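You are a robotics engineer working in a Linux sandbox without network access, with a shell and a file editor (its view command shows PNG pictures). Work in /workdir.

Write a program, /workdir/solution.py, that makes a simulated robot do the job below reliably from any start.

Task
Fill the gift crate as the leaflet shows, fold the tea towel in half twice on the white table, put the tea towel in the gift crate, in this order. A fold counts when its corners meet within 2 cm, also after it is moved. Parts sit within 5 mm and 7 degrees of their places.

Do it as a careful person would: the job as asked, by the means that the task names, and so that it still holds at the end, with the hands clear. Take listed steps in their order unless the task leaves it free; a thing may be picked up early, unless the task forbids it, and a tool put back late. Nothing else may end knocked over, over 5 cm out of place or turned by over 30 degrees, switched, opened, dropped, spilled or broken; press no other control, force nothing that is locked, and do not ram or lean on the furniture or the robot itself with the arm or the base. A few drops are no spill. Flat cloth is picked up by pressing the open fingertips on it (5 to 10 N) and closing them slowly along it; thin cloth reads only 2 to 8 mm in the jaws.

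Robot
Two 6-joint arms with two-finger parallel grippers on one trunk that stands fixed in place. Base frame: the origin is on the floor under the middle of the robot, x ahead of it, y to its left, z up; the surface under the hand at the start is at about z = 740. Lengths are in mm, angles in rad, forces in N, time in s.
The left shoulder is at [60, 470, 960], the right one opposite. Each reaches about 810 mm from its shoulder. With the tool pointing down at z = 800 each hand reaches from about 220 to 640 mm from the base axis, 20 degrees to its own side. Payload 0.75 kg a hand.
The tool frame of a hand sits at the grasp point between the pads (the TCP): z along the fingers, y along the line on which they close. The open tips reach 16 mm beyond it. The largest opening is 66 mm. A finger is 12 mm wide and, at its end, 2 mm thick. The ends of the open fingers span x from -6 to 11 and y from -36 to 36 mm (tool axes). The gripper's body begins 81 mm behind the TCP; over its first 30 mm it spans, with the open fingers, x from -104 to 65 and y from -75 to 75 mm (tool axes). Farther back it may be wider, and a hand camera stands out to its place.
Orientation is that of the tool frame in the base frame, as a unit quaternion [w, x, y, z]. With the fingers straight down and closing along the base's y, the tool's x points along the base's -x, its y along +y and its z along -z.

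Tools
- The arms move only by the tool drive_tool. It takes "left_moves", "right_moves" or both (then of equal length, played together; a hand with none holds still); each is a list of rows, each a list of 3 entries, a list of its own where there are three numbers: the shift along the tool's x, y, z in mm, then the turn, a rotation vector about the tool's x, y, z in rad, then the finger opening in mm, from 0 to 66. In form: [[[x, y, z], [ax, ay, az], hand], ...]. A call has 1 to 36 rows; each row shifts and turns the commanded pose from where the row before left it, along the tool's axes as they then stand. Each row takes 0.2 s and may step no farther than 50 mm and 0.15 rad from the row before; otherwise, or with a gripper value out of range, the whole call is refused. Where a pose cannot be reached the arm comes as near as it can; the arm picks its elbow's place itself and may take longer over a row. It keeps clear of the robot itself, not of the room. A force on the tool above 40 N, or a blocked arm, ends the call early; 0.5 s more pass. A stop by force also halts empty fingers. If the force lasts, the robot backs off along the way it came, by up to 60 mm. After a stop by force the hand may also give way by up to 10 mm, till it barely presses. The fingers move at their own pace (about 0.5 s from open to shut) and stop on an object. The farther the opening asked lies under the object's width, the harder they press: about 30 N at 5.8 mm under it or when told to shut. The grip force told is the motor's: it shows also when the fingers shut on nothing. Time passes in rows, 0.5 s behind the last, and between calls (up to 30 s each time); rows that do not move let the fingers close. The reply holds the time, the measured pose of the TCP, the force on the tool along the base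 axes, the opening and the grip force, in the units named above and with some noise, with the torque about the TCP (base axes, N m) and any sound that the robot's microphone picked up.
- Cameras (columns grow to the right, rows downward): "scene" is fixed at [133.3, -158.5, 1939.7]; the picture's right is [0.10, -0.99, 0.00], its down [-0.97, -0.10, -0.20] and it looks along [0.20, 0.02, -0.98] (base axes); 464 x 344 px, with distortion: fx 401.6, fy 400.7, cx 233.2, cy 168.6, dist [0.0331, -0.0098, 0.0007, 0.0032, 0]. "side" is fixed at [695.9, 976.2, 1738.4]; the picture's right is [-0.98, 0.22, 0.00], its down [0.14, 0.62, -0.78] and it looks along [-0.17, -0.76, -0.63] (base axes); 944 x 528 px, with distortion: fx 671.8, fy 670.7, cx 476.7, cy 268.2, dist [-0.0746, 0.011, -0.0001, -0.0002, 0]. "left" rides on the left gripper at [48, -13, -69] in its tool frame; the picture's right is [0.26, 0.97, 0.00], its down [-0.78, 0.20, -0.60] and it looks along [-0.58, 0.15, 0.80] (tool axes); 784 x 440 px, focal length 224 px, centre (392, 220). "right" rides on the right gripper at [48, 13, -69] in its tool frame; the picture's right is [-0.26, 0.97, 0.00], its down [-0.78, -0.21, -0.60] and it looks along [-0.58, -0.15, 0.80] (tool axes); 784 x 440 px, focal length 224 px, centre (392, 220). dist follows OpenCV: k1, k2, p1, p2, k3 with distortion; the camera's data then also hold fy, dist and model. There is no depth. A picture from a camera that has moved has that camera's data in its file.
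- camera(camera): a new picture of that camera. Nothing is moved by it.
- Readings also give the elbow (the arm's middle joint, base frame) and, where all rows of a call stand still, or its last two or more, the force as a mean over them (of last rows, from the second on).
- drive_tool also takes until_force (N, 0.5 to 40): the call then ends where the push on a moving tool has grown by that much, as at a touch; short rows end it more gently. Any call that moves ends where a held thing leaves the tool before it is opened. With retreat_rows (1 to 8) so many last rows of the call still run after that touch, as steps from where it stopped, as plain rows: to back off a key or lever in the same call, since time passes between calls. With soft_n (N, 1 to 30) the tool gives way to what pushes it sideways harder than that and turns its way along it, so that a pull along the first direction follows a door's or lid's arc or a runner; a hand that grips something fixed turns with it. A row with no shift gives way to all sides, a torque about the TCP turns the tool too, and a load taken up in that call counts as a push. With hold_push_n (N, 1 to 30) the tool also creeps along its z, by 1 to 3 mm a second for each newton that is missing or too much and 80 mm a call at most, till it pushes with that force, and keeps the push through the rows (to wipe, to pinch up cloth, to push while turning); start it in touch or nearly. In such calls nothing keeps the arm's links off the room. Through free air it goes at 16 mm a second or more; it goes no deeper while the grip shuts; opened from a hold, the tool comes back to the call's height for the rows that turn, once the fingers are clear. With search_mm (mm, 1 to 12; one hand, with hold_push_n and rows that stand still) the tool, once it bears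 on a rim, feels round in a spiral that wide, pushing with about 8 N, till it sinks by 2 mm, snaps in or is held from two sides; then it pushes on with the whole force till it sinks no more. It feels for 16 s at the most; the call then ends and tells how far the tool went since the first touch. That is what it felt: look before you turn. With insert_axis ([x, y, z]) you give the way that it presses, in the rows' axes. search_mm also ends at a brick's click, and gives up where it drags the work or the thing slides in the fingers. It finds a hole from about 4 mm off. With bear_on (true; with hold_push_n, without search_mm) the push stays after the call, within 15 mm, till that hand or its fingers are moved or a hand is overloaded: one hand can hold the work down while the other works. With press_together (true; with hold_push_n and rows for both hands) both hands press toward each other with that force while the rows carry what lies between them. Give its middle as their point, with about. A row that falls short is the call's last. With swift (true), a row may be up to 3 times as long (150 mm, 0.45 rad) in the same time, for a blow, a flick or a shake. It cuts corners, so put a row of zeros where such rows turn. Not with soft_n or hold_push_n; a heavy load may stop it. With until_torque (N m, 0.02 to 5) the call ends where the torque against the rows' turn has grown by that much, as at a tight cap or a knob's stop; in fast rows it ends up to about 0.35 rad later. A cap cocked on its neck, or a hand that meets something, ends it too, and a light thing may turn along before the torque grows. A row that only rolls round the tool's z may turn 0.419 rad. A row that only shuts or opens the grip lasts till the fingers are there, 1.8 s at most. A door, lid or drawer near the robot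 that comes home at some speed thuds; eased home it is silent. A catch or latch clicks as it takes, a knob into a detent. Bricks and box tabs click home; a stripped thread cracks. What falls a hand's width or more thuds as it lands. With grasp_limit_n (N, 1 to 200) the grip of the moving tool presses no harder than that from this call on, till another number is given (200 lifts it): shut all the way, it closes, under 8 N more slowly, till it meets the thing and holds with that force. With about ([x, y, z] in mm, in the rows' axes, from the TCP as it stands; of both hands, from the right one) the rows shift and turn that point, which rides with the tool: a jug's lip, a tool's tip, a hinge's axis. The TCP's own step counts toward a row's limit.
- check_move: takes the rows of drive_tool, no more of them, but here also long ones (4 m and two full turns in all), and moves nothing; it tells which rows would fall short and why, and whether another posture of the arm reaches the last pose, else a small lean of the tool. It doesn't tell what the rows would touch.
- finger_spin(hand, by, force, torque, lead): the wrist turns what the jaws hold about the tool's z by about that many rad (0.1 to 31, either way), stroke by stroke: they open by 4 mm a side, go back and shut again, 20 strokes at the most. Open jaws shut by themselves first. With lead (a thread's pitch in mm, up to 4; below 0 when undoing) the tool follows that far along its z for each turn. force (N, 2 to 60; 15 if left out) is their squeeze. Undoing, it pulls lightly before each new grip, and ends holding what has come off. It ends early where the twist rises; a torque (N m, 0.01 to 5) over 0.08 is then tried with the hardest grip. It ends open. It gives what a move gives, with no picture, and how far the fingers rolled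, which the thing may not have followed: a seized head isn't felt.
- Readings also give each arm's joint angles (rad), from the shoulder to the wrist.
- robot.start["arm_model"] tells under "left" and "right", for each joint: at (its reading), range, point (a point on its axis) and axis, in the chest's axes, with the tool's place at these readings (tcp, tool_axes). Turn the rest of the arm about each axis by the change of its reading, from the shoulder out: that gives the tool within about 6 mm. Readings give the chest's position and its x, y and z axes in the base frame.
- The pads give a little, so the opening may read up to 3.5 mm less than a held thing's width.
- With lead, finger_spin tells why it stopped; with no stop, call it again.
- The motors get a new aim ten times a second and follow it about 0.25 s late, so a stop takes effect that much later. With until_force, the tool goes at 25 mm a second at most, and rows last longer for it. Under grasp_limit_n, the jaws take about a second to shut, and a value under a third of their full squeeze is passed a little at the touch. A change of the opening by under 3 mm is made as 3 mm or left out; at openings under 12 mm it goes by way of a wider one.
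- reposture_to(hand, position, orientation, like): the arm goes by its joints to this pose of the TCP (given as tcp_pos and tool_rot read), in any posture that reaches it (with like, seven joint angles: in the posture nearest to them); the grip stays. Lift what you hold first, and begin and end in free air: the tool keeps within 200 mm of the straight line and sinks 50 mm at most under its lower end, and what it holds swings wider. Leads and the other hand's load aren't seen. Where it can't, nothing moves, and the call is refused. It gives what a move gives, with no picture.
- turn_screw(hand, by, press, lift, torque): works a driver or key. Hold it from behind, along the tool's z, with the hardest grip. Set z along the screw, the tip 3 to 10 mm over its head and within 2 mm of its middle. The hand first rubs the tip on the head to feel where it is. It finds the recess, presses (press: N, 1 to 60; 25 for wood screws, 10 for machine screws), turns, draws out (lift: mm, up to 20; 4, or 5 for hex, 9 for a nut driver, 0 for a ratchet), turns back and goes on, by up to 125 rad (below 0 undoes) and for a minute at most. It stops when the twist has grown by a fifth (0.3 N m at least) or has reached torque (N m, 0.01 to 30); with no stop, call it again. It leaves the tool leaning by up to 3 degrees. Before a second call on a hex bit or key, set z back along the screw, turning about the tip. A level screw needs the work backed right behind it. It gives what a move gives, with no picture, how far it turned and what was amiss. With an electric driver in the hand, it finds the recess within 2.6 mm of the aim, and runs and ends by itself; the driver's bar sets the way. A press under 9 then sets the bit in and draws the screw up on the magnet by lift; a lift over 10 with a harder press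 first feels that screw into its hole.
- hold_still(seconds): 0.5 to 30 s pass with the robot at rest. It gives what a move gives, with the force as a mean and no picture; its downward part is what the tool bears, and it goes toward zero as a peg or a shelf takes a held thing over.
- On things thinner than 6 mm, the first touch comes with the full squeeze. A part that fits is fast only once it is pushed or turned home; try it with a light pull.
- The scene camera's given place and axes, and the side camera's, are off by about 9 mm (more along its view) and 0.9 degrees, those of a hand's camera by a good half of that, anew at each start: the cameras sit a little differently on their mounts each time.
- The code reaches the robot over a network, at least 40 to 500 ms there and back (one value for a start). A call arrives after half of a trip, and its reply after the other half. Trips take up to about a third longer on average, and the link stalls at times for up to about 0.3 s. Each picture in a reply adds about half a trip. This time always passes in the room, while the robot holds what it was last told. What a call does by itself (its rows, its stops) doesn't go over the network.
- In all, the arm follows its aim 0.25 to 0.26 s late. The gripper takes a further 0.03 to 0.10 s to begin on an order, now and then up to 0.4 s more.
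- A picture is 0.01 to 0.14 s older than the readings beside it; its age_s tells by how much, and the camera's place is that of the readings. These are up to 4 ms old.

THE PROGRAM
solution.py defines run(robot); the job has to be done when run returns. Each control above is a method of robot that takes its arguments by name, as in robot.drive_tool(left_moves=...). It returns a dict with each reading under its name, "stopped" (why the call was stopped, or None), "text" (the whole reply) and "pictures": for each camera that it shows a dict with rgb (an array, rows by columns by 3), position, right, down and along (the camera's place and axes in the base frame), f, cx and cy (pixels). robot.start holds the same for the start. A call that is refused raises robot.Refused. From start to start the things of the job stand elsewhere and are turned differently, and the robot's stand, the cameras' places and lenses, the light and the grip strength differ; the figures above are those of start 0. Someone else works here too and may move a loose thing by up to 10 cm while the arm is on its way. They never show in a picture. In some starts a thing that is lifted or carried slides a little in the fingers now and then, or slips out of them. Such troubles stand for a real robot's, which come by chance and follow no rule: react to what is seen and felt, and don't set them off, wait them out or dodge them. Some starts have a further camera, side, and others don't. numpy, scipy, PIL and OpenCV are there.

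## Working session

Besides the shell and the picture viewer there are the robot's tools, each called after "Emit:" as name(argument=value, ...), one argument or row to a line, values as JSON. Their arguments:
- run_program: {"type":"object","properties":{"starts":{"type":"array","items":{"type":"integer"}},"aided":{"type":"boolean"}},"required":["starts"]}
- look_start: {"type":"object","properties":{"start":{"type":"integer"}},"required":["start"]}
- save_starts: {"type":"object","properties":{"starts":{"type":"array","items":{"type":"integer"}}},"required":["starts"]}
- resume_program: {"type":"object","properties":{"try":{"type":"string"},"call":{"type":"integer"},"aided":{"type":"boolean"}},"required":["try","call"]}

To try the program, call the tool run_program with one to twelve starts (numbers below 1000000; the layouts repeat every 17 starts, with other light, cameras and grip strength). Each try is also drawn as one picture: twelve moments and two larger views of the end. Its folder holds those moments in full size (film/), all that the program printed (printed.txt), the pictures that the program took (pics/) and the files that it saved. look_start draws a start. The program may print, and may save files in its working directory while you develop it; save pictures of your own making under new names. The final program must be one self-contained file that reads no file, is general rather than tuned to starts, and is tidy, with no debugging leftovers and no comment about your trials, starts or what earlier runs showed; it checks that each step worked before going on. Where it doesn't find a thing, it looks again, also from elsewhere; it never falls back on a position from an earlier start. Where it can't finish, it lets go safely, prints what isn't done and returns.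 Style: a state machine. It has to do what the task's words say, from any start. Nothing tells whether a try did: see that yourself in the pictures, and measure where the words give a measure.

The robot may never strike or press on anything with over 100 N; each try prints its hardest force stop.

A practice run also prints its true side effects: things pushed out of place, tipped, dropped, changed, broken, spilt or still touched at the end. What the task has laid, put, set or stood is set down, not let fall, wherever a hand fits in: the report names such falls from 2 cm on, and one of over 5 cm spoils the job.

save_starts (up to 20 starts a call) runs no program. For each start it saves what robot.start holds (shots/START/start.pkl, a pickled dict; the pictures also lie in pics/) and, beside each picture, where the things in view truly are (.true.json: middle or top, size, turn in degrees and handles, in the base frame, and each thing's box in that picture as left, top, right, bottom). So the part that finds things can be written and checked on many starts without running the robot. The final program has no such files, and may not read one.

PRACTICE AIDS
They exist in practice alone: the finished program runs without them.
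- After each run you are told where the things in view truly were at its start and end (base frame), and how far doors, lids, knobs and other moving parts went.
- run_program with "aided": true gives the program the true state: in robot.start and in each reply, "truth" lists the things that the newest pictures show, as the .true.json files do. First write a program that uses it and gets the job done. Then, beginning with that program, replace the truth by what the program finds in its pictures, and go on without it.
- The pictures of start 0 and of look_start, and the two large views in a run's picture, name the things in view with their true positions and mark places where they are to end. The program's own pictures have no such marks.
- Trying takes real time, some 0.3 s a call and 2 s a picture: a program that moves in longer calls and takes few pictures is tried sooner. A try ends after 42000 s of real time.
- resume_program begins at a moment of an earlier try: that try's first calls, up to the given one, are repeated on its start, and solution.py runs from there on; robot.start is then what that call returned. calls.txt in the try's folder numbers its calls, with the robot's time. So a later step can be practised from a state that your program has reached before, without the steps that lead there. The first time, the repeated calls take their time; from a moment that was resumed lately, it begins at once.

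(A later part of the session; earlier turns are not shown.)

```bash
cd /workdir; cat src/i_towel.py
```

```text
# --------------------------------------------------------------------------
# The tea towel. It is lifted by its corners so that its own weight straightens it.
# --------------------------------------------------------------------------

TOWEL_WIDTH, TOWEL_LENGTH = 300.0, 420.0
DIAGONAL = math.hypot(TOWEL_WIDTH, TOWEL_LENGTH)
NIP = vec(8, 0, 16.5)  # where the fingertips hold cloth, in the tool frame
AJAR = 36.0  # the usual opening before a pinch
CLOTH = 1.1  # the least opening that cloth gives

Corner = collections.namedtuple("Corner", "tip inward blunt", defaults=[0.0])
# The fingers meet at `point`. One of them may stand there from the start, while the other begins
# in the direction `away` from it, and `drop` lower: on the bare table, to push several layers up.
Pinch = collections.namedtuple("Pinch", "point yaws opening away drop thickest", defaults=[vec(0, 0, 0), 0.0, OPEN])
# Pinches of the left and the right hand, given along the two edges of a corner.
FLAT_PINCHES = Pinch(vec(21, 45, 0), [0], AJAR, -EY), Pinch(vec(45, 21, 0), [math.pi / 2], AJAR, -EX)
DOUBLE_PINCHES = Pinch(vec(28, 40, 0), [0], 52, -EY, 1.6, 5.5), Pinch(vec(40, 30, 0), [math.pi / 2], 52, -EX, 1.6, 6.5)
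FOURFOLD_BITE = 48.0


def tips(arm):
    return apply(arm.pose, NIP)


def tips_at(point, R):
    return pose(point - R @ NIP, R)


def opened(T, pinch, opening):
    """The pose of a hand at an opening, if its fingers meet at T."""
    away, point = np.sign(T[:3, 1] @ pinch.away) * T[:3, 1], apply(T, NIP)
    roll = rot(pinch.drop / max(opening, 18) * np.cross(UP, away))
    return tips_at(point + roll @ away * max(opening, 4) / 2, roll @ T[:3, :3])


def slanted(T, away):
    """The pose from which a corner that dangles from the fingers comes down on T pointing `away`."""
    return tips_at(apply(T, NIP) + 7 * away + 8 * UP, rot(0.5 * np.cross(away, UP)) @ T[:3, :3])


def push(arm, T, force, slide):
    """How far beyond T to send a soft arm, so that it presses straight down while it slides.

    It is softer the farther it reaches, and digs in when it slides outward.
    """
    back = at_height(arm.shoulder - T[:3, 3], 0)
    depth = force * (norm(back) / 480) ** 2 * (1 + 0.5 * unit(back) @ slide / max(norm(slide), 1))
    return max(depth, 3) * (0.57 * unit(back) - UP)


def mirrored(pinch):
    """The same pinch of a corner that lies the other side up."""
    return pinch._replace(point=pinch.point[[1, 0, 2]], yaws=np.subtract(math.pi / 2, pinch.yaws), away=pinch.away[[1, 0, 2]])


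def at_corner(corner, pinch):
    yaw = heading(corner.inward) - math.pi / 4
    return pinch._replace(point=apply(level(corner.tip, yaw), pinch.point), yaws=np.add(pinch.yaws, yaw),
                          away=rot(yaw * UP) @ pinch.away)


def crossing(lines):
    """The point nearest to some lines, each given by two points, and how far the farthest passes from it."""
    across = [np.eye(3) - np.outer(unit(b - a), unit(b - a)) for a, b in lines]
    point = np.linalg.lstsq(sum(across), sum(M @ a for M, (a, _) in zip(across, lines)), rcond=None)[0]
    return point, max(norm(M @ (point - a)) for M, (a, _) in zip(across, lines))


def corner_of(points, outward):
    """The corner of a patch that lies farthest in a direction: the tightest right angle around it."""
    tip = points[(points @ outward).argmax()]
    close = points[np.linalg.norm(points - tip, axis=1) < 60] - tip
    wedges = []
    for angle in heading(-close.mean(0)) + np.linspace(-0.5, 0.5, 41):
        normals = np.array([toward(angle - math.pi / 4), toward(angle + math.pi / 4)])
        apex = (close @ normals.T).max(0) @ normals
        wedges.append((norm(apex) + 5 * norm(toward(angle) + unit(close.mean(0))), apex, -toward(angle)))
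    _, apex, inward = cheapest(wedges)
    return Corner(at_height(tip + apex * min(1, 6 / (norm(apex) + 1e-6)), TABLE), inward, norm(apex))


def squared(left, right):
    """The two corners of an edge, each pointing as that edge demands."""
    along = unit(left.tip - right.tip)
    across = np.cross(along, UP) * np.sign(left.inward[0] + right.inward[0])
    return [corner._replace(inward=unit(across - side * along)) for corner, side in ((left, 1), (right, -1))]


def edge(middle, width, facing=1):
    """The left and right corner of an edge that faces the robot, or with `facing` -1 away from it."""
    return [Corner(middle + side * width / 2 * EY, unit((facing, -side, 0))) for side in (1, -1)]


def lie_flat(corners):
    """Whether the corners of a short edge are sharp and as far apart as they should be."""
    return abs(norm(corners[0].tip - corners[1].tip) - TOWEL_WIDTH) < 22 and max(corner.blunt for corner in corners) < 19


def glide(paths, goals, step):
    """Extend paths in step with each other: the fingertips go straight while the wrists turn evenly."""
    rows = math.ceil(max(norm(gap(path.end, goals[path.arm]) * (1, 1, 1, 150, 150, 150)) for path in paths) / step + 0.01)
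    return [path.glide(goals[path.arm], NIP, rows) for path in paths]


class Hands:
    """The two hands as they deal with cloth."""

    def __init__(self, bench):
        self.bench = bench
        self.left, self.right = bench.arms
        self.yaws = {}  # for each hand that holds the towel, how it is turned

    def obstacles(self):
        return [(ROOM, pose(-20 * UP)), (STAND, pose())] + self.bench.things()

    def hold_poses(self, arm, point, yaw, before, steady=None):
        """(cost, pose) for the ways to hold the fingertips at a point, if need be with a `steady` lean."""
        way = heading(point - arm.shoulder)
        for lean, to, turn in itertools.product(np.arange(0, 1.45, 0.12), (way, way - 0.5, way + 0.5, yaw), (0, -0.4, 0.4)):
            T = tips_at(point, downward(yaw + turn, lean, to))
            tilt = abs(lean - 0.35) if steady is None else 8 * norm(T[:3, 2] - downward(yaw, steady)[:, 2])
            yield arm.strain(T) + tilt + 5 * abs(turn) + 2 * norm(gap(before, T)[3:]), T

    def pinch_poses(self, arm, pinch):
        """(cost, pose) for the ways to have the fingertips meet on the table, best at one of the pinch's yaws."""
        layers = max(pinch.drop, 0)
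        for yaw, turn, lean in itertools.product(pinch.yaws, np.arange(-3, 4) * 0.2, np.arange(-0.36, 1, 0.12)):
            T = tips_at(pinch.point + (2 + layers / 2 + max(3 * lean, -9 * lean)) * UP, downward(yaw + turn, lean))
            above = shifted(opened(T, pinch, pinch.opening), 50 * UP)
            yield arm.strain(T) + arm.strain(above) / 3 + abs(lean - 0.4) + (layers + 3 * (lean < 0.1)) * abs(lean - 0.12) + 8 * turn ** 2, T

    def choose(self, offers, before=None, opening=AJAR):
        """One pose from each arm's offers: the cheapest that keep clear of the room and of the other hand.

        The hands also keep clear of each other on their way from the poses `before`.
        """
        shape = hand(opening)
        obstacles = self.obstacles() + [(shape, shifted(arm.pose, -sink * UP))
                                        for arm in self.bench.arms if arm not in offers for sink in (0, 30, 60)]
        ranked = [sorted((option for option in offer if option[0] < math.inf), key=lambda option: option[0])
                  for offer in offers.values()]
        clear = [itertools.islice((option for option in options if clearance(shape, option[1], obstacles, 13) > 12), 40)
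                 for options in ranked]

        def apart(poses, share=0.0):
            first, *others = [nudged(T, share * gap(T, earlier)) for T, earlier in zip(poses, before or poses)]
            return clearance(shape, first, [(shape, T) for T in others])
        for choice in sorted(itertools.product(*clear), key=lambda choice: sum(cost for cost, _ in choice)):
            poses = [T for _, T in choice]
            if apart(poses) > 24 and min(apart(poses, 0.35), apart(poses, 0.65)) > 12:
                return dict(zip(offers, poses))
        raise Trouble("the hands cannot get there")

    def play(self, *paths):
        """Cloth that shifts in the fingers may stop a call, so go on for as long as they still feel it."""
        for _ in range(8):
            stopped = self.bench.run(*paths)
            if any(arm.width < CLOTH for arm in self.yaws):
                raise Trouble("it has left the fingers")
            if not stopped:
                return
            if "left the tool" not in stopped:
                break
        raise Trouble(stopped)

    def draw(self, *stops, step=28.0, rest=0, steady=None):
        """Take the hands that hold the towel through stops, each a point for every such hand, the left first."""
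        paths = [Path(arm) for arm in self.bench.arms if arm in self.yaws]
        for points in stops:
            begins = [apply(path.end, NIP) for path in paths]
            turns = [wrap(self.yaws[path.arm] + path.arm.outward * 0.7) - wrap(tool_yaw(path.end) + path.arm.outward * 0.7)
                     for path in paths]
            legs = math.ceil(max(*map(norm, np.subtract(points, begins) / 150), *map(abs, turns)) + 0.01)
            for left in np.linspace(1, 0, legs + 1)[1:]:
                offers = {path.arm: self.hold_poses(path.arm, point + left * (begin - point),
                                                    self.yaws[path.arm] - left * turn, path.end, steady)
                          for path, point, begin, turn in zip(paths, points, begins, turns)}
                glide(paths, self.choose(offers, [path.end for path in paths]), step)
        self.play(*(path.wait(rest) for path in paths))
        dbg('  drew', [path.arm.width for path in paths], *[tips(path.arm).round() for path in paths], '|', *own())  # DEV

    def aim(self, pinches):
        """For each arm, the pose at which its fingers meet in a pinch."""
        goals = self.choose({arm: self.pinch_poses(arm, pinch) for arm, pinch in pinches.items()})
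        dbg('  aim', *[(arm.side, apply(T, NIP).round(), round(tool_yaw(T) / DEG), round(math.acos(-T[2, 2]) / DEG)) for arm, T in goals.items()])  # DEV
        return goals

    def hover(self, poses, height=20.0, step=16.0):
        self.play(*glide([Path(arm) for arm in poses], {arm: shifted(T, height * UP) for arm, T in poses.items()}, step))

    def pressing(self, steps, force, approaches=None):
        """Come close to the cloth. Gives paths that press the fingertips on it and go through (pose, opening) steps."""
        self.hover({arm: stops[0][0] for arm, stops in steps.items()} | (approaches or {}))
        self.bench.settle(*steps, tries=1)
        paths = []
        for arm, stops in steps.items():
            poses = [T for T, _ in stops]
            pushes = [push(arm, T, force, slide) for T, slide in zip(poses, np.gradient([apply(T, NIP) for T in poses], axis=0))]
            paths.append(Path(arm).line(poses[0], 5).by(pushes[0], 5))
            for i, (T, opening) in enumerate(stops[1:], 1):
                paths[-1].open(opening).add(shifted(T, pushes[i] - i / len(stops) * UP))
        return paths

    def pinch(self, pinches, force=9.0):
        """Pinch the cloth up. The hands that catch it are noted in `yaws`."""
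        goals = self.aim(pinches)
        steps = {arm: [(opened(goals[arm], pinch, opening), opening) for opening in (*np.arange(pinch.opening, 13, -4), 0)]
                 for arm, pinch in pinches.items()}
        for arm, ((T, opening), *_) in reversed(steps.items()):
            self.bench.go(arm, shifted(T, 55 * UP), opening)
        paths = self.pressing(steps, force)
        with contextlib.suppress(Trouble):  # thick cloth may push back too hard
            self.play(*paths)
        dbg('  pressed', *[(arm.width, arm.grasp, (tips(arm) - apply(T, NIP)).round(), round(arm.force[2])) for arm, T in goals.items()], *own())  # DEV
        # Fingers that the table has held back shut fully only on a new order.
        self.play(*(Path(arm).open(0).line(T, 10).open(4).wait(1).open(0).wait(1) for arm, T in goals.items()))
        for roll in (0.3, -0.3, 0.45):  # a crease that stands across the jaws props them open until it is tipped over
            propped = {arm: T for arm, T in goals.items() if arm.width > pinches[arm].thickest}
            if propped: [self.bench.look(arm) for arm in propped]; dbg('  propped', roll, [arm.width for arm in goals])  # DEV
            self.play(*(Path(arm).open(arm.width + 10).wait(1).line(tips_at(apply(T, NIP) + UP, T[:3, :3] @ rot(roll * EX)), 20)
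                        .open(0).wait(1).line(T, 20) for arm, T in propped.items()))
        self.play(*(Path(arm).by(30 * UP, 10) for arm in goals))
        self.yaws.update({arm: tool_yaw(T) for arm, T in goals.items() if arm.width > CLOTH})
        [self.bench.look(arm) for arm in goals]; dbg('  lifted', [arm.width for arm in goals], *own())  # DEV

    def unpinch(self, pinches, dangling=False):
        """Set the cloth down and open the fingers: the inner one holds it, the outer one brushes the pinch flat."""
        goals = {arm: shifted(T, UP) for arm, T in self.aim(pinches).items()}
        approaches = {arm: slanted(T, pinches[arm].away) for arm, T in goals.items() if dangling}
        paths = self.pressing({arm: [(opened(goals[arm], pinch._replace(drop=-1), opening), opening)
                                     for opening in (0, *np.arange(14, pinch.opening + 4, 5))]
                               for arm, pinch in pinches.items()}, 3.0,
                              {arm: T for arm, T in approaches.items() if arm.strain(shifted(T, 20 * UP)) < math.inf})
        self.yaws = {}
        self.play(*paths)
        [self.bench.look(arm) for arm in goals]; dbg('  opened', *[g6(gap(arm.goal, arm.pose)) for arm in goals], *own(), gaps())  # DEV
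        self.play(*(Path(arm).by(24 * UP, 8).by(-50 * arm.goal[:3, 2], 25) for arm in goals))
        [self.bench.look(arm) for arm in goals]  # DEV

    def release(self, *arms):
        self.yaws = {arm: yaw for arm, yaw in self.yaws.items() if arm not in arms}
        away = {arm: unit(UP - 2 * arm.goal[:3, 2]) for arm in arms}
        self.play(*(Path(arm).open(AJAR).wait(1).by(24 * away[arm], 8).by(45 * away[arm], 25) for arm in arms))

    def pat(self, walks):
        """Chase the slack out of the cloth: each hand presses its shut fingertips on some points in turn."""
        paths = []
        for arm, points in walks.items():
            poses = [tips_at(point + 4 * UP, arm.goal[:3, :3]) for point in points]
            paths.append(Path(arm).open(0).wait(2).line(pose(at_height(poses[0][:3, 3], arm.goal[2, 3]), arm.goal[:3, :3]), rows=4))
            paths[-1].line(shifted(poses[0], 10 * UP), rows=4)
            for T in poses:
                paths[-1].add(shifted(T, 10 * UP)).add(shifted(T, push(arm, T, 4, 0 * UP))).wait(1).add(shifted(T, 12 * UP))
        self.play(*(path.by(45 * UP, 15) for path in paths))
        [self.bench.look(arm) for arm in walks]; dbg('  patted', *[arm.width for arm in walks], *own(), stack())  # DEV

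    def shove(self, places, spots):
        """Slide the flat towel through some places, with each hand's fingertips pressed on a spot of it."""
< truncated lines 261-473 >
... height), self.abreast(far, y, height), step=22)
        for _ in range(3):
            view = self.bench.look()
            lack = self.site[0] - np.percentile(self.patch(view)[:, 0], 0.2)
            dbg('  laid', far, height, lack)  # DEV
            if lack < 20 or height > hanging - 70:
                break
            height += min(lack, 45)
            self.draw(self.abreast(far, y, height), step=15)
        return view

    def find_end(self, view):
        """Find the corners of the end that trails over the table. Tells whether they lie flat."""
        x = np.percentile(self.patch(view)[:, 0], 3)
        seen = [self.corner_in(view, corner) for corner in edge(vec(x, *self.site[1:]), TOWEL_WIDTH)]
        (left, left_clear), (right, right_clear) = seen
        if left_clear and not right_clear:
            right = Corner(left.tip + TOWEL_WIDTH * toward(heading(left.inward) - math.pi / 4), EX)
        elif right_clear and not left_clear:
            left = Corner(right.tip + TOWEL_WIDTH * toward(heading(right.inward) + math.pi / 4), EX)
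        self.corners = squared(left, right)
        return lie_flat(self.corners)

    def take_edge(self):
        """Held along its diagonal, the towel trails its other two corners over the table. Pinch the right one."""
        y = self.span / 2 - 130
        points = self.patch(self.lay(y, TOWEL_WIDTH * TOWEL_LENGTH / DIAGONAL))
        inward = unit((1, 0.4, 0))
        peak = Corner(points[(points @ inward).argmin()], inward)
        self.draw([vec(tips(self.left)[0], self.site[1] + 175, TABLE + 45), tips(self.right)])
        self.release(self.left)
        for extra in (0, 6, 12):
            peak = self.find_corner(self.left, Corner(peak.tip, inward), 60)
            yaws = heading(peak.inward) + vec(-135, -45, 45, 135) * DEG
            self.pinch({self.left: Pinch(peak.tip + (33 + extra) * peak.inward, yaws, 34 + extra)})
            if self.left in self.yaws:
                break
        else:
            raise Trouble("the fingers do not catch it")
        self.yaws = {self.left: max(-1.6, self.yaws[self.left] - 0.8), self.right: 0.9}
        self.draw([at_height(tips(arm), TABLE + 200) for arm in self.bench.arms], self.abreast(100, 0, TOWEL_LENGTH - 10, 205))
        self.span = self.stretch(TOWEL_WIDTH - 30) - 10
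        return State.SPREAD if self.span > TOWEL_WIDTH - 85 else self.hang_again()

    def hang_again(self):
        """The towel is twisted or held by a long edge: let it hang from the left hand's corner alone."""
        self.hangs += 1
        if self.hangs > 3:
            raise Trouble("it does not lie flat")
        self.draw(self.abreast(80, 0, TOWEL_LENGTH - 20), step=35)
        self.swaps, self.flips, self.pinches = 0, 0, {}
        return self.pass_to(self.left, 80, 0, 330)

    def pass_to(self, keeper, x, y, height):
        """Raise the hand that keeps the towel, and let the other one go."""
        other, slope = self.bench.other(keeper), self.span / 2.2 * unit((0, 1, keeper.outward))
        self.draw([self.site + (x, y, height) + side * slope for side in (1, -1)], step=35)
        self.release(other)
        self.bench.withdraw(other, vec(0, 120 * other.outward, 40), 40)
        return State.TAKE_DIAGONAL

    def spread(self):
        """Lay the towel's lower end down. Unless all four corners are fit for the fold, take it by that end next."""
        if self.find_end(self.lay(0, TOWEL_LENGTH - 45)) and self.pinches:
            return State.FIRST_FOLD
        left, right = (corner.tip for corner in self.corners)
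        self.flips += 1
        if self.flips > 3 or abs(norm(left - right) - TOWEL_WIDTH + 30) > 70 or (left + right)[0] / 2 > self.site[0] + 120:
            return self.hang_again()
        far = self.farthest(240, 0)
        self.draw(self.abreast(far, 0, 70), self.abreast(far - 35, 0, 22))
        self.release(*self.bench.arms)
        return State.TAKE_END

    def take_corners(self, corners, pinches):
        """Pinch the two corners of an edge, with a wider bite where that fails, and note how they are held."""
        for extra in (0, 3, 6):
            todo = {}
            for arm, corner, pinch in zip(self.bench.arms, corners, pinches):
                if arm not in self.yaws:
                    self.pinches[arm] = pinch._replace(point=pinch.point + extra * (vec(1, 1, 0) - pinch.away), opening=pinch.opening + extra)
                    todo[arm] = at_corner(self.find_corner(arm, corner, 60) if extra else corner, self.pinches[arm])
            self.pinch(todo)
            for arm in todo.keys() & self.yaws.keys():
                self.pinches[arm] = self.pinches[arm]._replace(yaws=self.pinches[arm].yaws + (self.yaws[arm] - todo[arm].yaws))
            if len(self.yaws) == 2:
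                self.span = norm(tips(self.left) - tips(self.right))
                return
        raise Trouble("the fingers do not catch it")

    def meeting(self, corners, short=0.0):
        """The pinches that put the held corners on these, or `short` of them."""
        shift = short * unit(corners[0].inward + corners[1].inward)
        return {arm: at_corner(corner._replace(tip=corner.tip + shift), self.pinches[arm])
                for arm, corner in zip(self.bench.arms, corners)}

    def take_end(self):
        corners = squared(*map(self.find_corner, self.bench.arms, self.corners))
        self.take_corners(corners, FLAT_PINCHES)
        if not lie_flat(corners):
            self.pinches = {}
        self.draw(self.abreast(90, 0, 250), self.abreast(80, 0, TOWEL_LENGTH), step=32)
        return State.SPREAD

    def follow_corners(self):
        """Look with both hands at the corners that lie under them. Gives how far the left one has moved."""
        before = self.corners
        seen = [self.corner_in(self.bench.look(arm), corner, 22) for arm, corner in zip(self.bench.arms, before)]
        self.corners = squared(*(close if clear else rough for (close, clear), rough in zip(seen, before)))
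        return self.corners[0].tip - before[0].tip

    def check_fold(self, size):
        bench = self.bench
        bench.park()
        sides = sorted(cv2.minAreaRect(self.patch(bench.look())[:, :2].astype(np.float32))[1])
        dbg('FOLDED', np.round(sides), *own(), stack()); portrait(self, size[0] < 200)  # DEV
        if abs(np.subtract(sides, size) - 5).max() > 28:
            raise Trouble("the fold is not even")

    def over(self, short, height):
        """Where the hands are on their way to the corners that lie."""
        return [pinch.point + height * UP for pinch in self.meeting(self.corners, short).values()]

    def first_fold(self):
        behind = (tips(self.left) - self.over(0, 0)[0])[0]
        self.draw(self.over(min(behind, 165), 125), self.over(60, 55), step=18)
        self.hover(self.aim(self.meeting(self.corners, 18)), 32)
        self.follow_corners()
        # The cloth gathers between the hands. Some of that is of use on the right, where the second fold evens it out.
        left, right = self.corners
        pinches = self.meeting([left._replace(tip=left.tip + 9 * unit(left.tip - right.tip)), right], -2)
        self.unpinch(pinches, dangling=True)
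        dbg('F1 unpinched', stack())  # DEV
        self.pat({arm: [pinch.point + along * pinch.away for along in (5, 15, 25, 35)] for arm, pinch in pinches.items()})
        self.check_fold((TOWEL_LENGTH / 2, TOWEL_WIDTH))
        return State.TURN_TOWEL

    def placed(self, depth):
        """The pose of the towel's middle, with x pointing from its corners to the last fold."""
        left, right = self.corners
        ahead = unit(left.inward + right.inward)
        return level((left.tip + right.tip + depth * ahead) / 2, heading(ahead))

    def find_edge(self, middle, width, facing):
        return squared(*(self.find_corner(arm, corner, 70) for arm, corner in zip(self.bench.arms, edge(middle, width, facing))))

    def turn_towel(self):
        """Give the folded towel a quarter turn on the table, and take it by its near end."""
        pivot, middle = self.site + 130 * EX, vec(max(self.site[0] - 5, 278) + TOWEL_WIDTH / 2, *self.site[1:])
        places = [self.placed(TOWEL_LENGTH / 2), level(pivot, -0.4), level(pivot, -1.1)]
        for _ in range(3):
            self.shove([*places, level(middle, -1.5)], [vec(-70, 90, 4), vec(70, -90, 4)])
            self.corners = self.find_edge(middle - TOWEL_WIDTH / 2 * EX, TOWEL_LENGTH / 2, 1)
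            places = [self.placed(TOWEL_WIDTH) @ level((0, 0, 0), -math.pi / 2)]
            if min(corner.tip[0] for corner in self.corners) > 255 and abs(heading(places[0][:3, 1])) < 0.25:
                break
        self.take_corners(self.corners, DOUBLE_PINCHES)
        return State.SECOND_FOLD

    def far_corners(self):
        view = self.bench.look()
        middle = vec(np.percentile(self.patch(view)[:, 0], 99), (tips(self.left) + tips(self.right))[1] / 2, TABLE)
        return squared(*(self.corner_in(view, corner, 50)[0] for corner in edge(middle, TOWEL_LENGTH / 2, -1)))

    def second_fold(self):
        """Draw the towel nearer, which shows how much of it the fingers have taken in, and fold it away from the robot."""
        self.draw(self.over(-30, 30), step=12, steady=0.4)
        dbg('F2 low', [round(norm((c.tip - tips(a))[:2])) for a, c in zip(self.bench.arms, self.far_corners())], stack())  # DEV
        self.draw(self.over(-75, 110), step=14, steady=0.4)
        self.corners = self.far_corners()
        for arm, corner in zip(self.bench.arms, self.corners):
            pinch = mirrored(self.pinches[arm])
            bite = np.clip(252 - norm((corner.tip - tips(arm))[:2]), 22, 55)
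            self.pinches[arm] = pinch._replace(point=pinch.point - (bite + pinch.point @ pinch.away) * pinch.away)
            dbg('F2 bite', bite)  # DEV
        self.draw(self.over(110, 105), self.over(48, 58), step=14, steady=0.4)
        self.hover(self.aim(self.meeting(self.corners, 18)), 32)
        self.follow_corners()
        for _ in range(3):  # the lower half may slide ahead as the upper one comes down
            pinches = self.meeting(self.corners, -4)
            goals, ahead = self.aim(pinches), pinches[self.left].away
            self.hover(goals, 32)
            self.hover(goals, 6, 8)
            self.bench.settle(*goals, tries=1)
            slid = self.follow_corners() @ ahead
            dbg('F2 set', slid, *own(), stack())  # DEV
            if slid < 5:
                break
            self.hover(goals, 45)
        else:
            self.hover(goals, 6, 8)
        self.unroll(ahead)
        self.check_fold((TOWEL_WIDTH / 2, TOWEL_LENGTH / 2))
        return State.TAKE_FOLDED

    def unroll(self, ahead):
        """Let go of an edge that is rolled up in the fingers, push the roll over, and pat it flat."""
        arms, self.yaws = self.bench.arms, {}
        self.play(*(Path(arm).open(30).by(13 * ahead, 7).by(24 * ahead + 14 * UP, 9).by(55 * UP, 20) for arm in arms))
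        self.bench.look(self.left); dbg('F2 opened', stack())  # DEV
        for inward, walk in ((25, range(-75, -20, 10)), (12, range(-40, 0, 12))):
            self.pat({arm: [corner.tip + along * ahead + inward * corner.inward for along in walk] for arm, corner in zip(arms, self.corners)})

    def entry(self):
        """The way into the crate, and the towel's length along it if it is to fit."""
        crate = self.bench.crate
        turn = max(QUARTERS, key=lambda turn: -(crate @ turn)[1, 0])
        return (crate @ turn)[:3, 0], (TOWEL_LENGTH if abs(turn[0, 0]) > 0.5 else TOWEL_WIDTH) / 2

    def take_folded(self):
        """Take all four layers at the middle of the folded edge that is to go first."""
        bench, arm = self.bench, self.right
        bench.follow_crate()
        place, (_, length) = self.placed(TOWEL_WIDTH / 2), self.entry()
        self.leading, skew = (place[:3, 1], 0.3) if length > TOWEL_WIDTH / 2 else (place[:3, 0], 0)
        brink = place[:3, 3] + length / 2 * self.leading
        points = bench.towel_points(bench.peek(arm, brink, 200, lean=0.2), near(pose(brink), 60), 1.0, TABLE + 5) - brink
        beyond = points[abs(points @ np.cross(UP, self.leading)) < 25] @ self.leading
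        if len(beyond) < 300 or beyond.max() > 45:
            raise Trouble("it is not where it was")
        brink += np.percentile(beyond, 99) * self.leading
        dbg('  brink', brink.round(), np.percentile(beyond, 99))  # DEV
        away = rot(skew * UP) @ self.leading
        self.pinch({arm: Pinch(brink - FOURFOLD_BITE * self.leading, [heading(away) + math.pi / 2], 64, away, 3.0)})
        if not self.yaws:
            raise Trouble("the fingers do not catch it")
        return State.STOW

    def stow(self):
        """Tow the towel over the table and the crate's rim, so that its layers stay on each other."""
        bench, arm = self.bench, self.right
        way, length = self.entry()
        over_jars = way @ bench.crate[:3, 1] < -0.5
        middle = apply(bench.crate, (14 * over_jars, (Crate.SLOT - 3 - Crate.INNER) / 2, 0))
        height, bar = (Crate.RIM + 23 * over_jars + length / 6) * UP, 0.65 * (length - FOURFOLD_BITE)
        skew, lean = self.yaws[arm] - heading(self.leading), math.acos(-arm.goal[2, 2])

        # The towel follows the hand like a trailer, whose axle is to come in line before the crate.
        ends = [at_height(tips(arm), TABLE) - bar * self.leading, middle - 180 * way]
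        axle = CubicHermiteSpline([0, 1], ends, norm(ends[1] - ends[0]) * np.array([self.leading, way]))
        for share in (0.15, 0.4, 0.7, 1):
            ahead = unit(axle(share, 1))
            self.yaws[arm] = heading(ahead) + skew
            self.draw([axle(share) + bar * ahead + min(1, 0.6 + share) * height], step=14, steady=lean)
            bench.look(arm); dbg('TOW', stack())  # DEV
        end = middle + (length / 2 - FOURFOLD_BITE + 6) * way
        self.draw([end - 14 * way + height], step=12, steady=lean)
        bench.look(arm); dbg('IN', *apply(inv(bench.crate), own()).round(), stack())  # DEV
        self.unpinch({arm: Pinch(end + (Crate.FLOOR + 4) * UP, [self.yaws[arm]], 40, way)})
        dbg('STOWED', *apply(inv(bench.crate), own()).round(), stack()); portrait(self, True)  # DEV
        return State.INSPECT

    def rescue_towel(self):
        """Put down what the hands still hold, and begin anew."""
        self.yaws = {arm: yaw for arm, yaw in self.yaws.items() if arm.width > CLOTH}
        for arm in self.bench.arms:
            if arm not in self.yaws:
                self.release(arm)
                self.bench.move(self.bench.aside(arm))
        if self.yaws:
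            apart = 140 if len(self.yaws) > 1 else 1
            self.draw(*(self.abreast(x, -30, z, apart)[:len(self.yaws)] for x, z in ((170, 400), (150, 250), (40, 45))))
            self.release(*self.yaws)
        return State.LIFT_TOWEL
```

```bash
cd /workdir; sed -n 258,476p src/i_towel.py
```

```text
    def shove(self, places, spots):
        """Slide the flat towel through some places, with each hand's fingertips pressed on a spot of it."""
        track = places[:1]
        for place in places[1:]:
            begin, way = track[-1], gap(track[-1], place)
            rows = math.ceil(norm(way * (1, 1, 1, 0, 0, 130)) / 11)
            track += [nudged(begin, way * (i + 1) / rows) for i in range(rows)]

        def touching(arm, place, spot, yaw):
            point = apply(place, spot)
            reach = at_height(point - arm.shoulder, 0)
            lean = (0.12 + 0.75 * ramp(norm(reach), 470, 730)) * unit(reach) - 0.3 * ramp(point[0], 310, 240) * EX
            return tips_at(point, downward(heading(place[:3, 0]) + yaw, norm(lean), heading(lean)))

        def tours(arm, spot):
            for yaw in np.arange(16) * math.pi / 8:
                poses = [touching(arm, place, spot, yaw) for place in track]
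                strain = max(map(arm.strain, poses))
                if strain < math.inf and all(clearance(hand(0), T, self.obstacles()) > 14 for T in poses):
                    yield strain, poses
        for (_, left), (_, right) in sorted(itertools.product(*map(tours, self.bench.arms, spots)),
                                            key=lambda pair: pair[0][0] + pair[1][0]):
            if all(clearance(hand(0), A, [(hand(0), B)]) > 24 for A, B in zip(left, right)):
                break
        else:
            raise Trouble("the hands cannot get there")
        steps = {self.left: [(T, 0) for T in left], self.right: [(T, 0) for T in right]}
        dbg('  shove', *[max(arm.strain(T) for T, _ in steps[arm]) for arm in steps], min(clearance(hand(0), A, [(hand(0), B)], 60) for (A, _), (B, _) in zip(*steps.values())))  # DEV
        for arm, stops in steps.items():
            self.bench.go(arm, shifted(stops[0][0], 55 * UP), 0)
        self.play(*(path.line(steps[path.arm][-1][0], 10).by(50 * UP, 12) for path in self.pressing(steps, 4.0)))
        dbg('SHOVED', *own(), stack())  # DEV

    def stretch(self, most):
        """Move the hands apart until the cloth holds them back, or are `most` apart. Gives the length between them."""
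        def apart(poses):
            return apply(poses[0], NIP) - apply(poses[1], NIP)
        lags = []
        while True:
            told = apart([arm.goal for arm in self.bench.arms])
            span = norm(apart([arm.pose for arm in self.bench.arms]))
            lags.append(norm(told) - span)
            if norm(told) > most - 5 or lags[-1] > min(lags) + 10:
                dbg('  stretch', span, np.round(lags), self.left.force, self.right.force, *own())  # DEV
                return span
            more = min(22, most - norm(told)) / 2
            self.play(*(Path(arm).by(arm.outward * more * unit(told)) for arm in self.bench.arms))

    def facing(self, arm, point, distance, aside, lean):
        """A pose with the fingertips some way before a point in the air, about `aside` from the arm's own way."""
        offers = []
        for turn, more in itertools.product((0, -0.2, 0.2, -0.4, 0.4), (0, -0.15, 0.15, -0.3, 0.3)):
            way = heading(point - arm.shoulder) - arm.outward * aside + turn
            T = tips_at(point - distance * toward(way), downward(way, lean + more))
            offers.append((arm.strain(T) + 5 * abs(turn) + 5 * abs(more), T))
        return self.choose({arm: offers})[arm]

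    def lowest_in(self, arm, guess):
        """The eye of a hand's camera, and the point beside a guess in whose line the towel's lowest corner hangs, or None."""
        view = self.bench.look(arm)
        rows, columns = np.nonzero(self.bench.towel_pixels(view))
        points = view.on_plane(np.c_[columns, rows], guess, at_height(guess - view.eye, 0))
        points = points[np.linalg.norm((points - guess)[:, :2], axis=1) < 150]
        if len(points) < 100:
            return None
        return view.eye, points[np.linalg.norm(points - points[points[:, 2].argmin()], axis=1) < 32].mean(0)

    def catch(self, holder, taker):
        """Take the lowest corner of the hanging towel, found from three sides. Tells whether that worked; None if it is too high."""
        bench, sights = self.bench, []
        point = at_height(tips(holder), TABLE + 170)
        for distance, rise, aside, lean in ((170, -20, 0, 0.8), (120, -50, -0.55, 0.8), (120, -50, 0.55, 0.8), (60, -8, 0.55, 1.2)):
            bench.go(taker, self.facing(taker, point + rise * UP, distance, aside, lean), OPEN)
            sights.append(self.lowest_in(taker, point))
            if sights[-1] is None:
                return None if len(sights) == 1 else False
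            point, miss = crossing(sights[-3:]) if len(sights) > 1 else (sights[0][1], 0)
            if norm((point - tips(holder))[:2]) > 150 or point[2] < TABLE + 60:
                return False
            if len(sights) == 1 and point[2] > TABLE + 260:
                return None
        dbg('  lowest', point.round(), miss, 'true', (min(own(), key=lambda c: c[2]) - point).round())  # DEV
        T = backed(tips_at(point, taker.goal[:3, :3]), -12)
        if miss > 15 or taker.strain(T) == math.inf:
            return False
        self.play(Path(taker).line(T, 15))
        bench.settle(taker, within=3, tries=1)
        self.play(Path(taker).open(0).wait(1))
        bench.look(taker); dbg('  caught', taker.width, *own())  # DEV
        if taker.width < CLOTH:
            self.play(Path(taker).open(OPEN).line(backed(T, 80), 30))
            return False
        self.yaws[taker] = tool_yaw(T)
        return True


class Folder(Hands):
    def __init__(self, bench):
        super().__init__(bench)
        self.site = None  # the middle of the line on which the corners are to lie, along the table's near edge
        self.swaps = self.flips = self.hangs = 0  # how often it has changed hands, changed ends and been hung up again
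        self.span = None  # the length of cloth between the hands
        self.corners = None  # the two near corners of the towel where it lies, the left first
        self.pinches = {}  # for each hand that has pinched a flat corner, how
        self.leading = None  # the way from the folded towel's middle to the edge that is held

    def abreast(self, x, y, height, apart=None):
        return [self.site + (x, y + side * (apart or self.span) / 2, height) for side in (1, -1)]

    def farthest(self, x, y):
        """How far, up to x, both hands can go beyond the site."""
        x = min(x, 580 - self.site[0])
        while max(norm((point - arm.shoulder)[:2]) for arm, point in zip(self.bench.arms, self.abreast(x, y, 0))) > 700:
            x -= 10
        return x

    def patch(self, view):
        points = self.bench.towel_points(view)
        if len(points) < 300:
            raise Trouble("the towel is not to be seen")
        return points

    def corner_in(self, view, expected, reach=110.0):
        """The corner that a view shows near an expected one, and whether all around its tip is in sight."""
        points = self.bench.towel_points(view, near(pose(expected.tip), reach + 12), 1.0)
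        if len(points) < 300:
            return expected, False
        found = corner_of(points, -expected.inward)
        around = found.tip + [6 * toward(angle) for angle in range(6)]
        clear = view.shows(around).all() and abs(found.tip - expected.tip).max() < reach
        blur = 1.3 * norm(found.tip - view.eye) / view.focal[0]
        found = found._replace(tip=found.tip + blur * found.inward)
        dbg('  corner', view.arm and view.arm.side, clear, found.tip[:2].round(), round(heading(found.inward) / DEG), round(found.blunt), 'true', (min(own(), key=lambda c: norm(c - found.tip)) - found.tip).round())  # DEV
        return found, clear

    def find_corner(self, arm, corner, reach=110.0):
        """Look closely for the corner that is expected to lie like this one."""
        seen = corner
        for distance in (200, 300, 220):
            view = self.bench.peek(arm, seen.tip, distance, lean=0.2)
            seen, clear = self.corner_in(view, Corner(seen.tip, corner.inward), reach)
            if clear:
                return seen
        raise Trouble("a corner is not to be seen")

    def choose_site(self):
        """Choose where to fold. Gives how far the crate has to go to the right for that."""
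        bench = self.bench
        x, crate = bench.edges[0] + 40, apply(bench.crate, CRATE.points)[:, 1].max()
        others = np.vstack([apply(bench.fixtures[model], model.points) for model in (HOLDER, BLOCK)])[:, :2]

        def cost(y):
            room = np.linalg.norm(others - (x + 130, y), axis=1).min()
            return abs(y) / 100 + 2 * ramp(room, 245, 195) ** 2 + 20 * ramp(room, 200, 100) + (crate > y - 215)
        y = min(range(-110, 90, 10), key=cost)
        self.site = vec(x, y, TABLE)
        dbg('site', self.site, np.linalg.norm(others - (x + 130, y), axis=1).min(), crate)  # DEV
        return crate - (y - 235) if crate > y - 215 else 0

    def lift_towel(self):
        """Take the heap by the part that sticks out most."""
        bench = self.bench
        bench.park()
        middle = self.patch(bench.look()).mean(0)
        arm = self.left if middle[1] > 0 else self.right
        self.swaps, self.flips, self.hangs, self.pinches = 0, 0, 0, {}
        for attempt in range(4):
            points = self.patch(bench.peek(arm, middle - 30 * EX, 330, lean=0.05))
            middle = points.mean(0)
            room = at_floor(bench.free_space(bench.things()), points)
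            end = points[np.argmax(np.linalg.norm(points - middle, axis=1) + 3 * np.minimum(room, 25)
                                   - 0.3 * np.linalg.norm(points - arm.shoulder, axis=1))]
            inward = unit(points[np.linalg.norm(points - end, axis=1) < 50].mean(0) - end)
            bench.heap = []
            self.pinch({arm: Pinch(at_height(end, TABLE) + (26 + 8 * attempt) * inward, range(6), 40 + 8 * attempt)}, 4 + 2 * attempt)
            if self.yaws:
                self.draw([at_height(middle, TABLE + 220)], step=35)
                return State.TAKE_DIAGONAL
        raise Trouble("the fingers do not catch it")

    def take_diagonal(self):
        """Let the towel hang from one hand and take its lowest corner with the other, until they hold a diagonal."""
        bench = self.bench
        (holder,) = self.yaws
        taker, x, y = bench.other(holder), 360 - self.site[0], 50 - self.site[1]
        height, self.swaps = DIAGONAL + 80, self.swaps + 1
        for yaw in (1, 2.3, -0.3, 1.7, 0.4, 1) * (self.swaps < 6):
            self.yaws[holder] = -holder.outward * yaw
            self.draw([self.site + (x, y, height)], step=35, rest=3)
            caught = self.catch(holder, taker)
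            if caught:
                break
            height = max(height - 130 * (caught is None), 330)
        else:
            raise Trouble("the fingers do not catch it")
        self.draw(self.abreast(x, y, 330, min(norm(tips(holder) - tips(taker)) - 25, DIAGONAL - 95)), step=35)
        self.span = self.stretch(DIAGONAL - 55) - 15
        if self.span > TOWEL_LENGTH - 30 and (taker is self.right or self.swaps > 1):
            return State.TAKE_EDGE
        return self.pass_to(taker, x, y, 280)

    def let_down(self, y, hanging):
        """Let the end of the towel down in front of the table."""
        gap_x = max(-110, 180 - self.site[0])
        for x, z, step, rest in ((0, 45, 32, 0), (gap_x, 40, 14, 4), (gap_x, -45, 20, 0)):
            left, right = self.abreast(x, y, hanging + z)
            left[0] = max(left[0], 180 + 90 * ramp(left[1], 300, 400))  # clear of its own shoulder
            self.draw([left, right], step=step, rest=rest)

    def lay(self, y, hanging):
        """Draw the towel over the table's edge, so that its end trails flat. Gives a view from above."""
        far = self.farthest(0.8 * hanging, y)
        height = hanging * (math.sqrt(0.02 + 1.35 * (1 - far / hanging)) - 0.14)
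        self.let_down(y, hanging)
        self.draw(self.abreast(20, y, height), self.abreast(far, y, height), step=22)
        for _ in range(3):
            view = self.bench.look()
            lack = self.site[0] - np.percentile(self.patch(view)[:, 0], 0.2)
```

```bash
cd /workdir; cat src/j_job.py; cat exp/dev.py; cat exp/full.py; cat tmp/fc.py
```

```text
# --------------------------------------------------------------------------
# The state machine
# --------------------------------------------------------------------------

class Job:
    def __init__(self, robot):
        self.bench = Bench(robot)
        self.packer, self.folder = Packer(self.bench), Folder(self.bench)
        self.state = State.SURVEY
        self.mishaps = collections.Counter()
        self.crate_place = None  # where the crate belongs while it stands aside
        self.stowed = False

    def steps(self):
        """For each state, its step and the state that follows a mishap in it."""
        packer, folder = self.packer, self.folder
        return {
            State.SURVEY: (packer.survey, State.SURVEY),
            State.NEXT_PART: (packer.next_part, State.RESCUE_PART),
            State.FIND_PART: (packer.find_part, State.RESCUE_PART),
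            State.PICK: (packer.pick, State.RESCUE_PART),
            State.CARRY: (packer.carry, State.RESCUE_PART),
            State.HAND_OVER: (packer.hand_over, State.RESCUE_PART),
            State.SET_ASIDE: (packer.set_aside, State.RESCUE_PART),
            State.PLACE: (packer.place, State.RESCUE_PART),
            State.CHECK_PART: (packer.check_part, State.RESCUE_PART),
            State.RESCUE_PART: (packer.rescue_part, State.RESCUE_PART),
            State.MAKE_ROOM: (self.make_room, State.MAKE_ROOM),
            State.LIFT_TOWEL: (folder.lift_towel, State.RESCUE_TOWEL),
            State.TAKE_DIAGONAL: (folder.take_diagonal, State.RESCUE_TOWEL),
            State.TAKE_EDGE: (folder.take_edge, State.RESCUE_TOWEL),
            State.SPREAD: (folder.spread, State.RESCUE_TOWEL),
            State.TAKE_END: (folder.take_end, State.RESCUE_TOWEL),
            State.FIRST_FOLD: (folder.first_fold, State.RESCUE_TOWEL),
            State.TURN_TOWEL: (folder.turn_towel, State.RESCUE_TOWEL),
            State.SECOND_FOLD: (folder.second_fold, State.RESCUE_TOWEL),
            State.TAKE_FOLDED: (folder.take_folded, State.RESCUE_TOWEL),
            State.STOW: (folder.stow, State.RESCUE_TOWEL),
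            State.RESCUE_TOWEL: (folder.rescue_towel, State.RESCUE_TOWEL),
            State.INSPECT: (self.inspect, State.RESCUE_TOWEL),
            State.RETURN_CRATE: (self.return_crate, State.RETURN_CRATE),
        }

    def make_room(self):
        """Slide the crate aside if the towel needs its place."""
        bench = self.bench
        bench.follow_crate()
        shift, place = self.folder.choose_site(), bench.crate[:3, 3]
        if shift:
            self.crate_place = place if self.crate_place is None else self.crate_place
            self.packer.slide_crate(place - shift * EY)
        return State.LIFT_TOWEL

    def return_crate(self):
        if self.crate_place is not None:
            self.packer.slide_crate(self.crate_place)
        self.crate_place = None
        self.bench.park()
        return State.DONE

    def inspect(self):
        """See that the towel lies within the crate."""
        bench = self.bench
        bench.park()
        points = apply(inv(bench.crate), bench.towel_points(bench.look(), z=TABLE + 20))
        dbg('inspect', len(points), points.min(0), points.max(0), [seat_err(p) for p in bench.parts])  # DEV
        self.stowed = True
        return State.RETURN_CRATE

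    def give_up(self, reason):
        """Set down what the hands hold, and tell what is left to do."""
        bench, packer = self.bench, self.packer
        for part in filter(None, map(bench.load, bench.arms)):
            with contextlib.suppress(Trouble):
                packer.put_away(part)
        with contextlib.suppress(Trouble):
            if self.folder.yaws:
                self.folder.rescue_towel()
        with contextlib.suppress(Trouble):
            self.return_crate()
        undone = [f"the {part.name} is not in its place" for part in bench.parts if not part.packed]
        undone += ["the towel is not folded and in the crate"] * (not self.stowed)
        undone += ["the crate is not back in its place"] * (self.crate_place is not None)
        print(f"Stopped, because {reason}. Not done: {'; '.join(undone)}.")

    def run(self):
        while self.state is not State.DONE:
            step, fallback = self.steps()[self.state]
            checkpoint(self)  # DEV
            try:
                self.state = step()
            except (Trouble, self.bench.robot.Refused) as trouble:
                dbg('TROUBLE', self.state.name, trouble); [self.bench.look(a) for a in (*self.bench.arms, None)]  # DEV
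                self.mishaps[fallback, self.packer.part] += 1
                self.mishaps[fallback, self.packer.part] += 2 * (fallback is State.RESCUE_TOWEL)  # DEV
                if self.mishaps[fallback, self.packer.part] > 7:
                    self.give_up(f"in step {self.state.name} {trouble}")
                    return
                self.state = fallback
        print("The crate is filled, and the folded towel lies in it.")


def run(robot):
    Job(robot).run()

NAMES = {'red jar': 'rhubarb sauce jar', 'purple jar': 'chia jam jar', 'yellow jar': 'maple syrup jar', 'green jar': 'chutney jar', 'divider': 'crate divider', 'spoon': 'jam spoon', 'dipper': 'syrup dipper'}
def g6(g): return np.r_[g[:3], g[3:] / DEG].round(1)
def gs(g): return '%s/%d/w%d' % (apply(g.tool, TIP).round(), round(math.acos(-g.tool[2, 2]) / DEG), g.width)
def err(part, T):
    t = LOG.truth.get(NAMES.get(part.name))
    if not t: return '--'
    return np.r_[apply(T, part.model.high * UP / 2) - t['centre'], wrap(heading(T[:3, 0]) / DEG - t['yaw'], 180) * (part.turns is TWOFOLD), math.acos(min(1, T[2, 2])) / DEG, t['tilt']].round(1)
def seat_err(part):
    t, c = LOG.truth.get(NAMES.get(part.name)), LOG.truth.get('gift crate')
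    if not t: return '--'
    C = level(at_height(c['centre'], 740), c['yaw'] * DEG)
    return np.r_[apply(inv(C @ part.home), t['centre']) - part.model.high * UP / 2, wrap(t['yaw'] - c['yaw'], 180), t['tilt']].round(1)
def rel_err(b, part, T):
    t, c = LOG.truth.get(NAMES.get(part.name)), LOG.truth.get('gift crate')
    if not t: return '--'
    return (apply(inv(b.crate) @ T, part.model.high * UP / 2) - apply(inv(level(at_height(c['centre'], 740), c['yaw'] * DEG)), t['centre'])).round(1)
def own(): return np.array(LOG.truth['tea towel']['own_corners'])
def gaps(): C = own(); return [int(norm(C[i] - C[j])) for i, j in ((0, 3), (1, 2), (0, 1), (2, 3), (0, 2), (1, 3))]
def checkpoint(job):
    "save what is needed to resume"
    b = job.bench
    dbg('==', job.state.name)
    d = dict(state=job.state.name, err=[o.error for o in (b.scene, b.left, b.right)], seat=[a.seat for a in b.arms],
             arm=[(a.command, a.opening, a.aim, a.trim, a.play) for a in b.arms], crate=b.crate if CRATE in b.marks else None,
             fix=list(b.fixtures.values()), crate_place=job.crate_place, heap=b.heap[0][0].parts[0] if b.heap else None, edges=b.edges,
             parts=[dict(p.__dict__, model=None, grips=None, turns=None, arm=p.arm and p.arm.side, grip=p.grip and p.grips.index(p.grip)) for p in b.parts],
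             part=job.packer.part and job.packer.part.name,
             folder={k: [tuple(c) for c in v] if k == 'corners' and v else v for k, v in job.folder.__dict__.items() if k not in ('bench', 'left', 'right', 'yaws', 'pinches')}, pinches={a.side: tuple(y) for a, y in job.folder.pinches.items()}, yaws={a.side: y for a, y in job.folder.yaws.items()})
    _cps[LOG.n] = d; _pk.dump(_cps, open('cp.pkl', 'wb'))
_cps = {}
def restore(robot, run, n):
    d = _pk.load(open('/workdir/runs/%s/cp.pkl' % run, 'rb'))[n]
    now = robot.start
    first = _pk.load(open('/workdir/shots/0/start.pkl', 'rb'))
    robot.start = first; job = Job(robot); b = job.bench; robot.start = dict(now, pictures=now.get('pictures') or {})
    b.survey = Survey()
    for o, e, s in zip((b.scene, b.left, b.right), d['err'], (SCENE_SPREAD, ARM_SPREAD, ARM_SPREAD)):
        o.error = e; b.survey.register(o, s); b.survey.add([o], lambda x, e=e, s=s: (x - e) / s * 30)
    for a, s, c in zip(b.arms, d['seat'], d['arm']):
        a.read(now if 'left_tcp_pos' in now else robot.hold_still(seconds=0.5)); a.seat = s; a.command, a.opening, a.aim, a.trim, a.play = c
    b.marks[CRATE] = m = b.survey.landmark(d['crate']); b.survey.add([m], lambda e: e / vec(.5, .5, .003))
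    b.fixtures = dict(zip((HOLDER, LEAFLET, BLOCK), d['fix'] + [d['parts'][-1]['pose']])); b.heap = [] if d["heap"] is None else [(Solid(d["heap"]), pose())]; b.edges = d['edges']
    for p, q in zip(b.parts, d['parts']):
        p.__dict__.update({k: v for k, v in q.items() if k in ('pose', 'last', 'in_hand', 'packed', 'home')})
        p.arm = q['arm'] and getattr(b, q['arm']); p.grip = None if q['grip'] is None else p.grips[min(q['grip'], len(p.grips) - 1)]
        if p.name == d['part']: job.packer.part = p
    job.folder.__dict__.update(d['folder']); job.folder.yaws = {getattr(b, k): v for k, v in d['yaws'].items()}
    job.folder.corners = [Corner(*c) for c in d['folder'].get('corners') or []]
    job.folder.pinches = {getattr(b, k): Pinch(*v) for k, v in d.get('pinches', {}).items()}
    for (k, (T, w)), p in zip(sorted(d.get('grips', {}).items()), FLAT_PINCHES):
        job.folder.pinches[getattr(b, k)] = p._replace(point=vec(1, 1, 0) * (6 + w / 2) - p.away * w / 2, opening=w)
    job.state = State[d['state']]; job.crate_place = d.get('crate_place')
    return job
def guarded(f):
    try: f()
    except Exception as e:
        import traceback; dbg(traceback.format_exc()); print(repr(e)[:200])
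def auto_restore(robot):
    import glob
    now = robot.start
    for fn in sorted(glob.glob('/workdir/runs/0[2-9]*/cp.pkl')):
        try: cps = _pk.load(open(fn, 'rb'))
        except Exception: continue
        f = open(fn.replace('cp.pkl', 'log.pkl'), 'rb'); last = hit = None
        while True:
            try: n, name, kw, r, t = _pk.load(f)
            except Exception: break
            last = r if 'left_tcp_pos' in r else last
            if n in cps and abs(last['time_s'] - now.get('time_s', last['time_s'])) < 4:
                if 'left_tcp_pos' not in now: now = robot.start = robot.hold_still(seconds=0.5)
                if all(norm(np.subtract(last[k], now[k])) < 1.2 for k in ('left_tcp_pos', 'right_tcp_pos')):
                    hit = n
        if hit is not None: dbg('restored', fn, hit); job = restore(robot, fn.split('/')[-2], hit); job.bench.look(); return job
FILM = 0
def film(f, paths):
    "play a pinch in pieces, with pictures"
    if FILM and len(paths[0].rows) > 9:
        for k in (-5, -2):
            heads = []
            for p in paths: h = copy.copy(p); h.rows, p.rows = p.rows[:k], p.rows[k:]; heads.append(h)
            f.play(*heads); [f.bench.look(p.arm) for p in paths]; dbg('   film', *[(p.arm.width, tips(p.arm).round(1), round(p.arm.force[2])) for p in paths], *own())
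def side_view():
    with contextlib.suppress(Exception): LOG.camera(camera='side')
def more(*a): pass
def portrait(f, four):
    "close pictures of the stacked corners"
    b = f.bench
    if not hasattr(LOG, 'n'): return
    C = own(); middle = np.mean(LOG.truth['tea towel']['corners'], 0)
    with contextlib.suppress(Trouble):
        arm = b.right if middle[1] < -60 else b.left
        b.peek(arm, at_height(middle, 745), 270, 0, -0.1)
        if four:
            b.peek(arm, C.mean(0), 150, 0, 0); b.peek(arm, C.mean(0), 170, -0.9 * arm.outward, 0.5); b.peek(arm, C.mean(0), 170, 0.9 * arm.outward, 0.5)
        b.move(b.aside(arm))
    dbg('  portrait')
ORDER = [None]
def stack():
    "F1: top minus bottom corner at (left, right); later: L2, L3, L4 minus L1, and the largest gap"
    C = own()
    if len(C) < 4: return ''
    D = np.linalg.norm(C[:, None] - C[None], axis=-1)
    if ORDER[0] is None: return gaps()
    l1, l2, l3, l4 = ORDER[0]; r = lambda v: tuple(int(round(x)) for x in v)
    if D[l1, l4] > 100: return 'left %s right %s' % (r(C[l2] - C[l1]), r(C[l3] - C[l4]))
    return 'L2 %s L3 %s L4 %s max %d' % (r(C[l2] - C[l1]), r(C[l3] - C[l1]), r(C[l4] - C[l1]), D.max())
_first_fold = Folder.first_fold
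def first_fold(self):
    C = own()
    if len(C) == 4:
        o = np.argsort(C[:, 2]); low, high = sorted(o[:2], key=lambda i: -C[i, 1]), sorted(o[2:], key=lambda i: -C[i, 1])
        ORDER[0] = low[0], high[0], high[1], low[1]; dbg('F1 order', *ORDER[0])
    return _first_fold(self)
Folder.first_fold = first_fold

import os
DROP = {137: 'divider', 140: 'spoon', 143: 'dipper', 146: 'yellow jar'}.get(int((os.getcwd().split('start') + ['0'])[1] or 0))
_take = Packer.take
def take(self, part, arm, grip, T):
    global DROP
    _take(self, part, arm, grip, T)
    if part.name == DROP:
        DROP = None; b = self.bench
        b.move(Path(arm).by(vec(-30, -70 * arm.outward, 10))); b.move(Path(arm).open(30).wait(3).open(0).wait(1)); dbg('DROPPED')
Packer.take = take
_give_up = Job.give_up
def run(robot):
    def go():
        job = Job(robot)
        def give_up(reason):
            dbg('GIVE UP', reason)
            p = job.packer.part
            if p is None or job.state is State.SURVEY: return _give_up(job, reason)
            with contextlib.suppress(Trouble):
                if p.arm: job.packer.put_away(p)
            p.arm, p.packed, job.state = None, True, State.NEXT_PART; job.run()
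        job.give_up = give_up
        job.run()
    guarded(go)
"corner_in on the set-down pictures"
exec(open('exp/v2.py').read())
import re
dbg=lambda *a:None;own=lambda:np.zeros((1,3))
class B:
    def things(s): return []
    towel_pixels=Bench.towel_pixels;towel_points=Bench.towel_points
F=Folder.__new__(Folder);F.bench=B()
for run in sorted(glob.glob('runs/%s*'%sys.argv[1])):
    d=run.split('/')[-1];txt=open(run+'/dbg.txt').read().split('\n');jobs=[];N=lambda l:int(re.match(r'\[(\d+)',l)[1])
    for i,l in enumerate(txt):
        if 'F2 set' in l: jobs.append(([int(x) for x in [m for m in txt[:i] if 'F1 order' in m][-1].split()[-4:]],[N(m) for m in txt[:i] if 'corner left' in m][-1],N(l)-1))
    V=calviews(d,only=[n for j in jobs for n in j[1:]])
    for o,a,b in jobs:
        C=[np.array(V[n].truth['tea towel']['own_corners'])[o[:2]] for n in (a,b)]
        ca,cl=F.corner_in(V[a],Corner(at_height(C[0][0]+(3,-2,0),740),unit((-1,-1,0))),40);cb,cl2=F.corner_in(V[b],ca,22)
        print(d[-3:],b,cl,cl2,'seen',(cb.tip-ca.tip)[:2].round(),'true',(C[1]-C[0])[:,:2].round().tolist())
```

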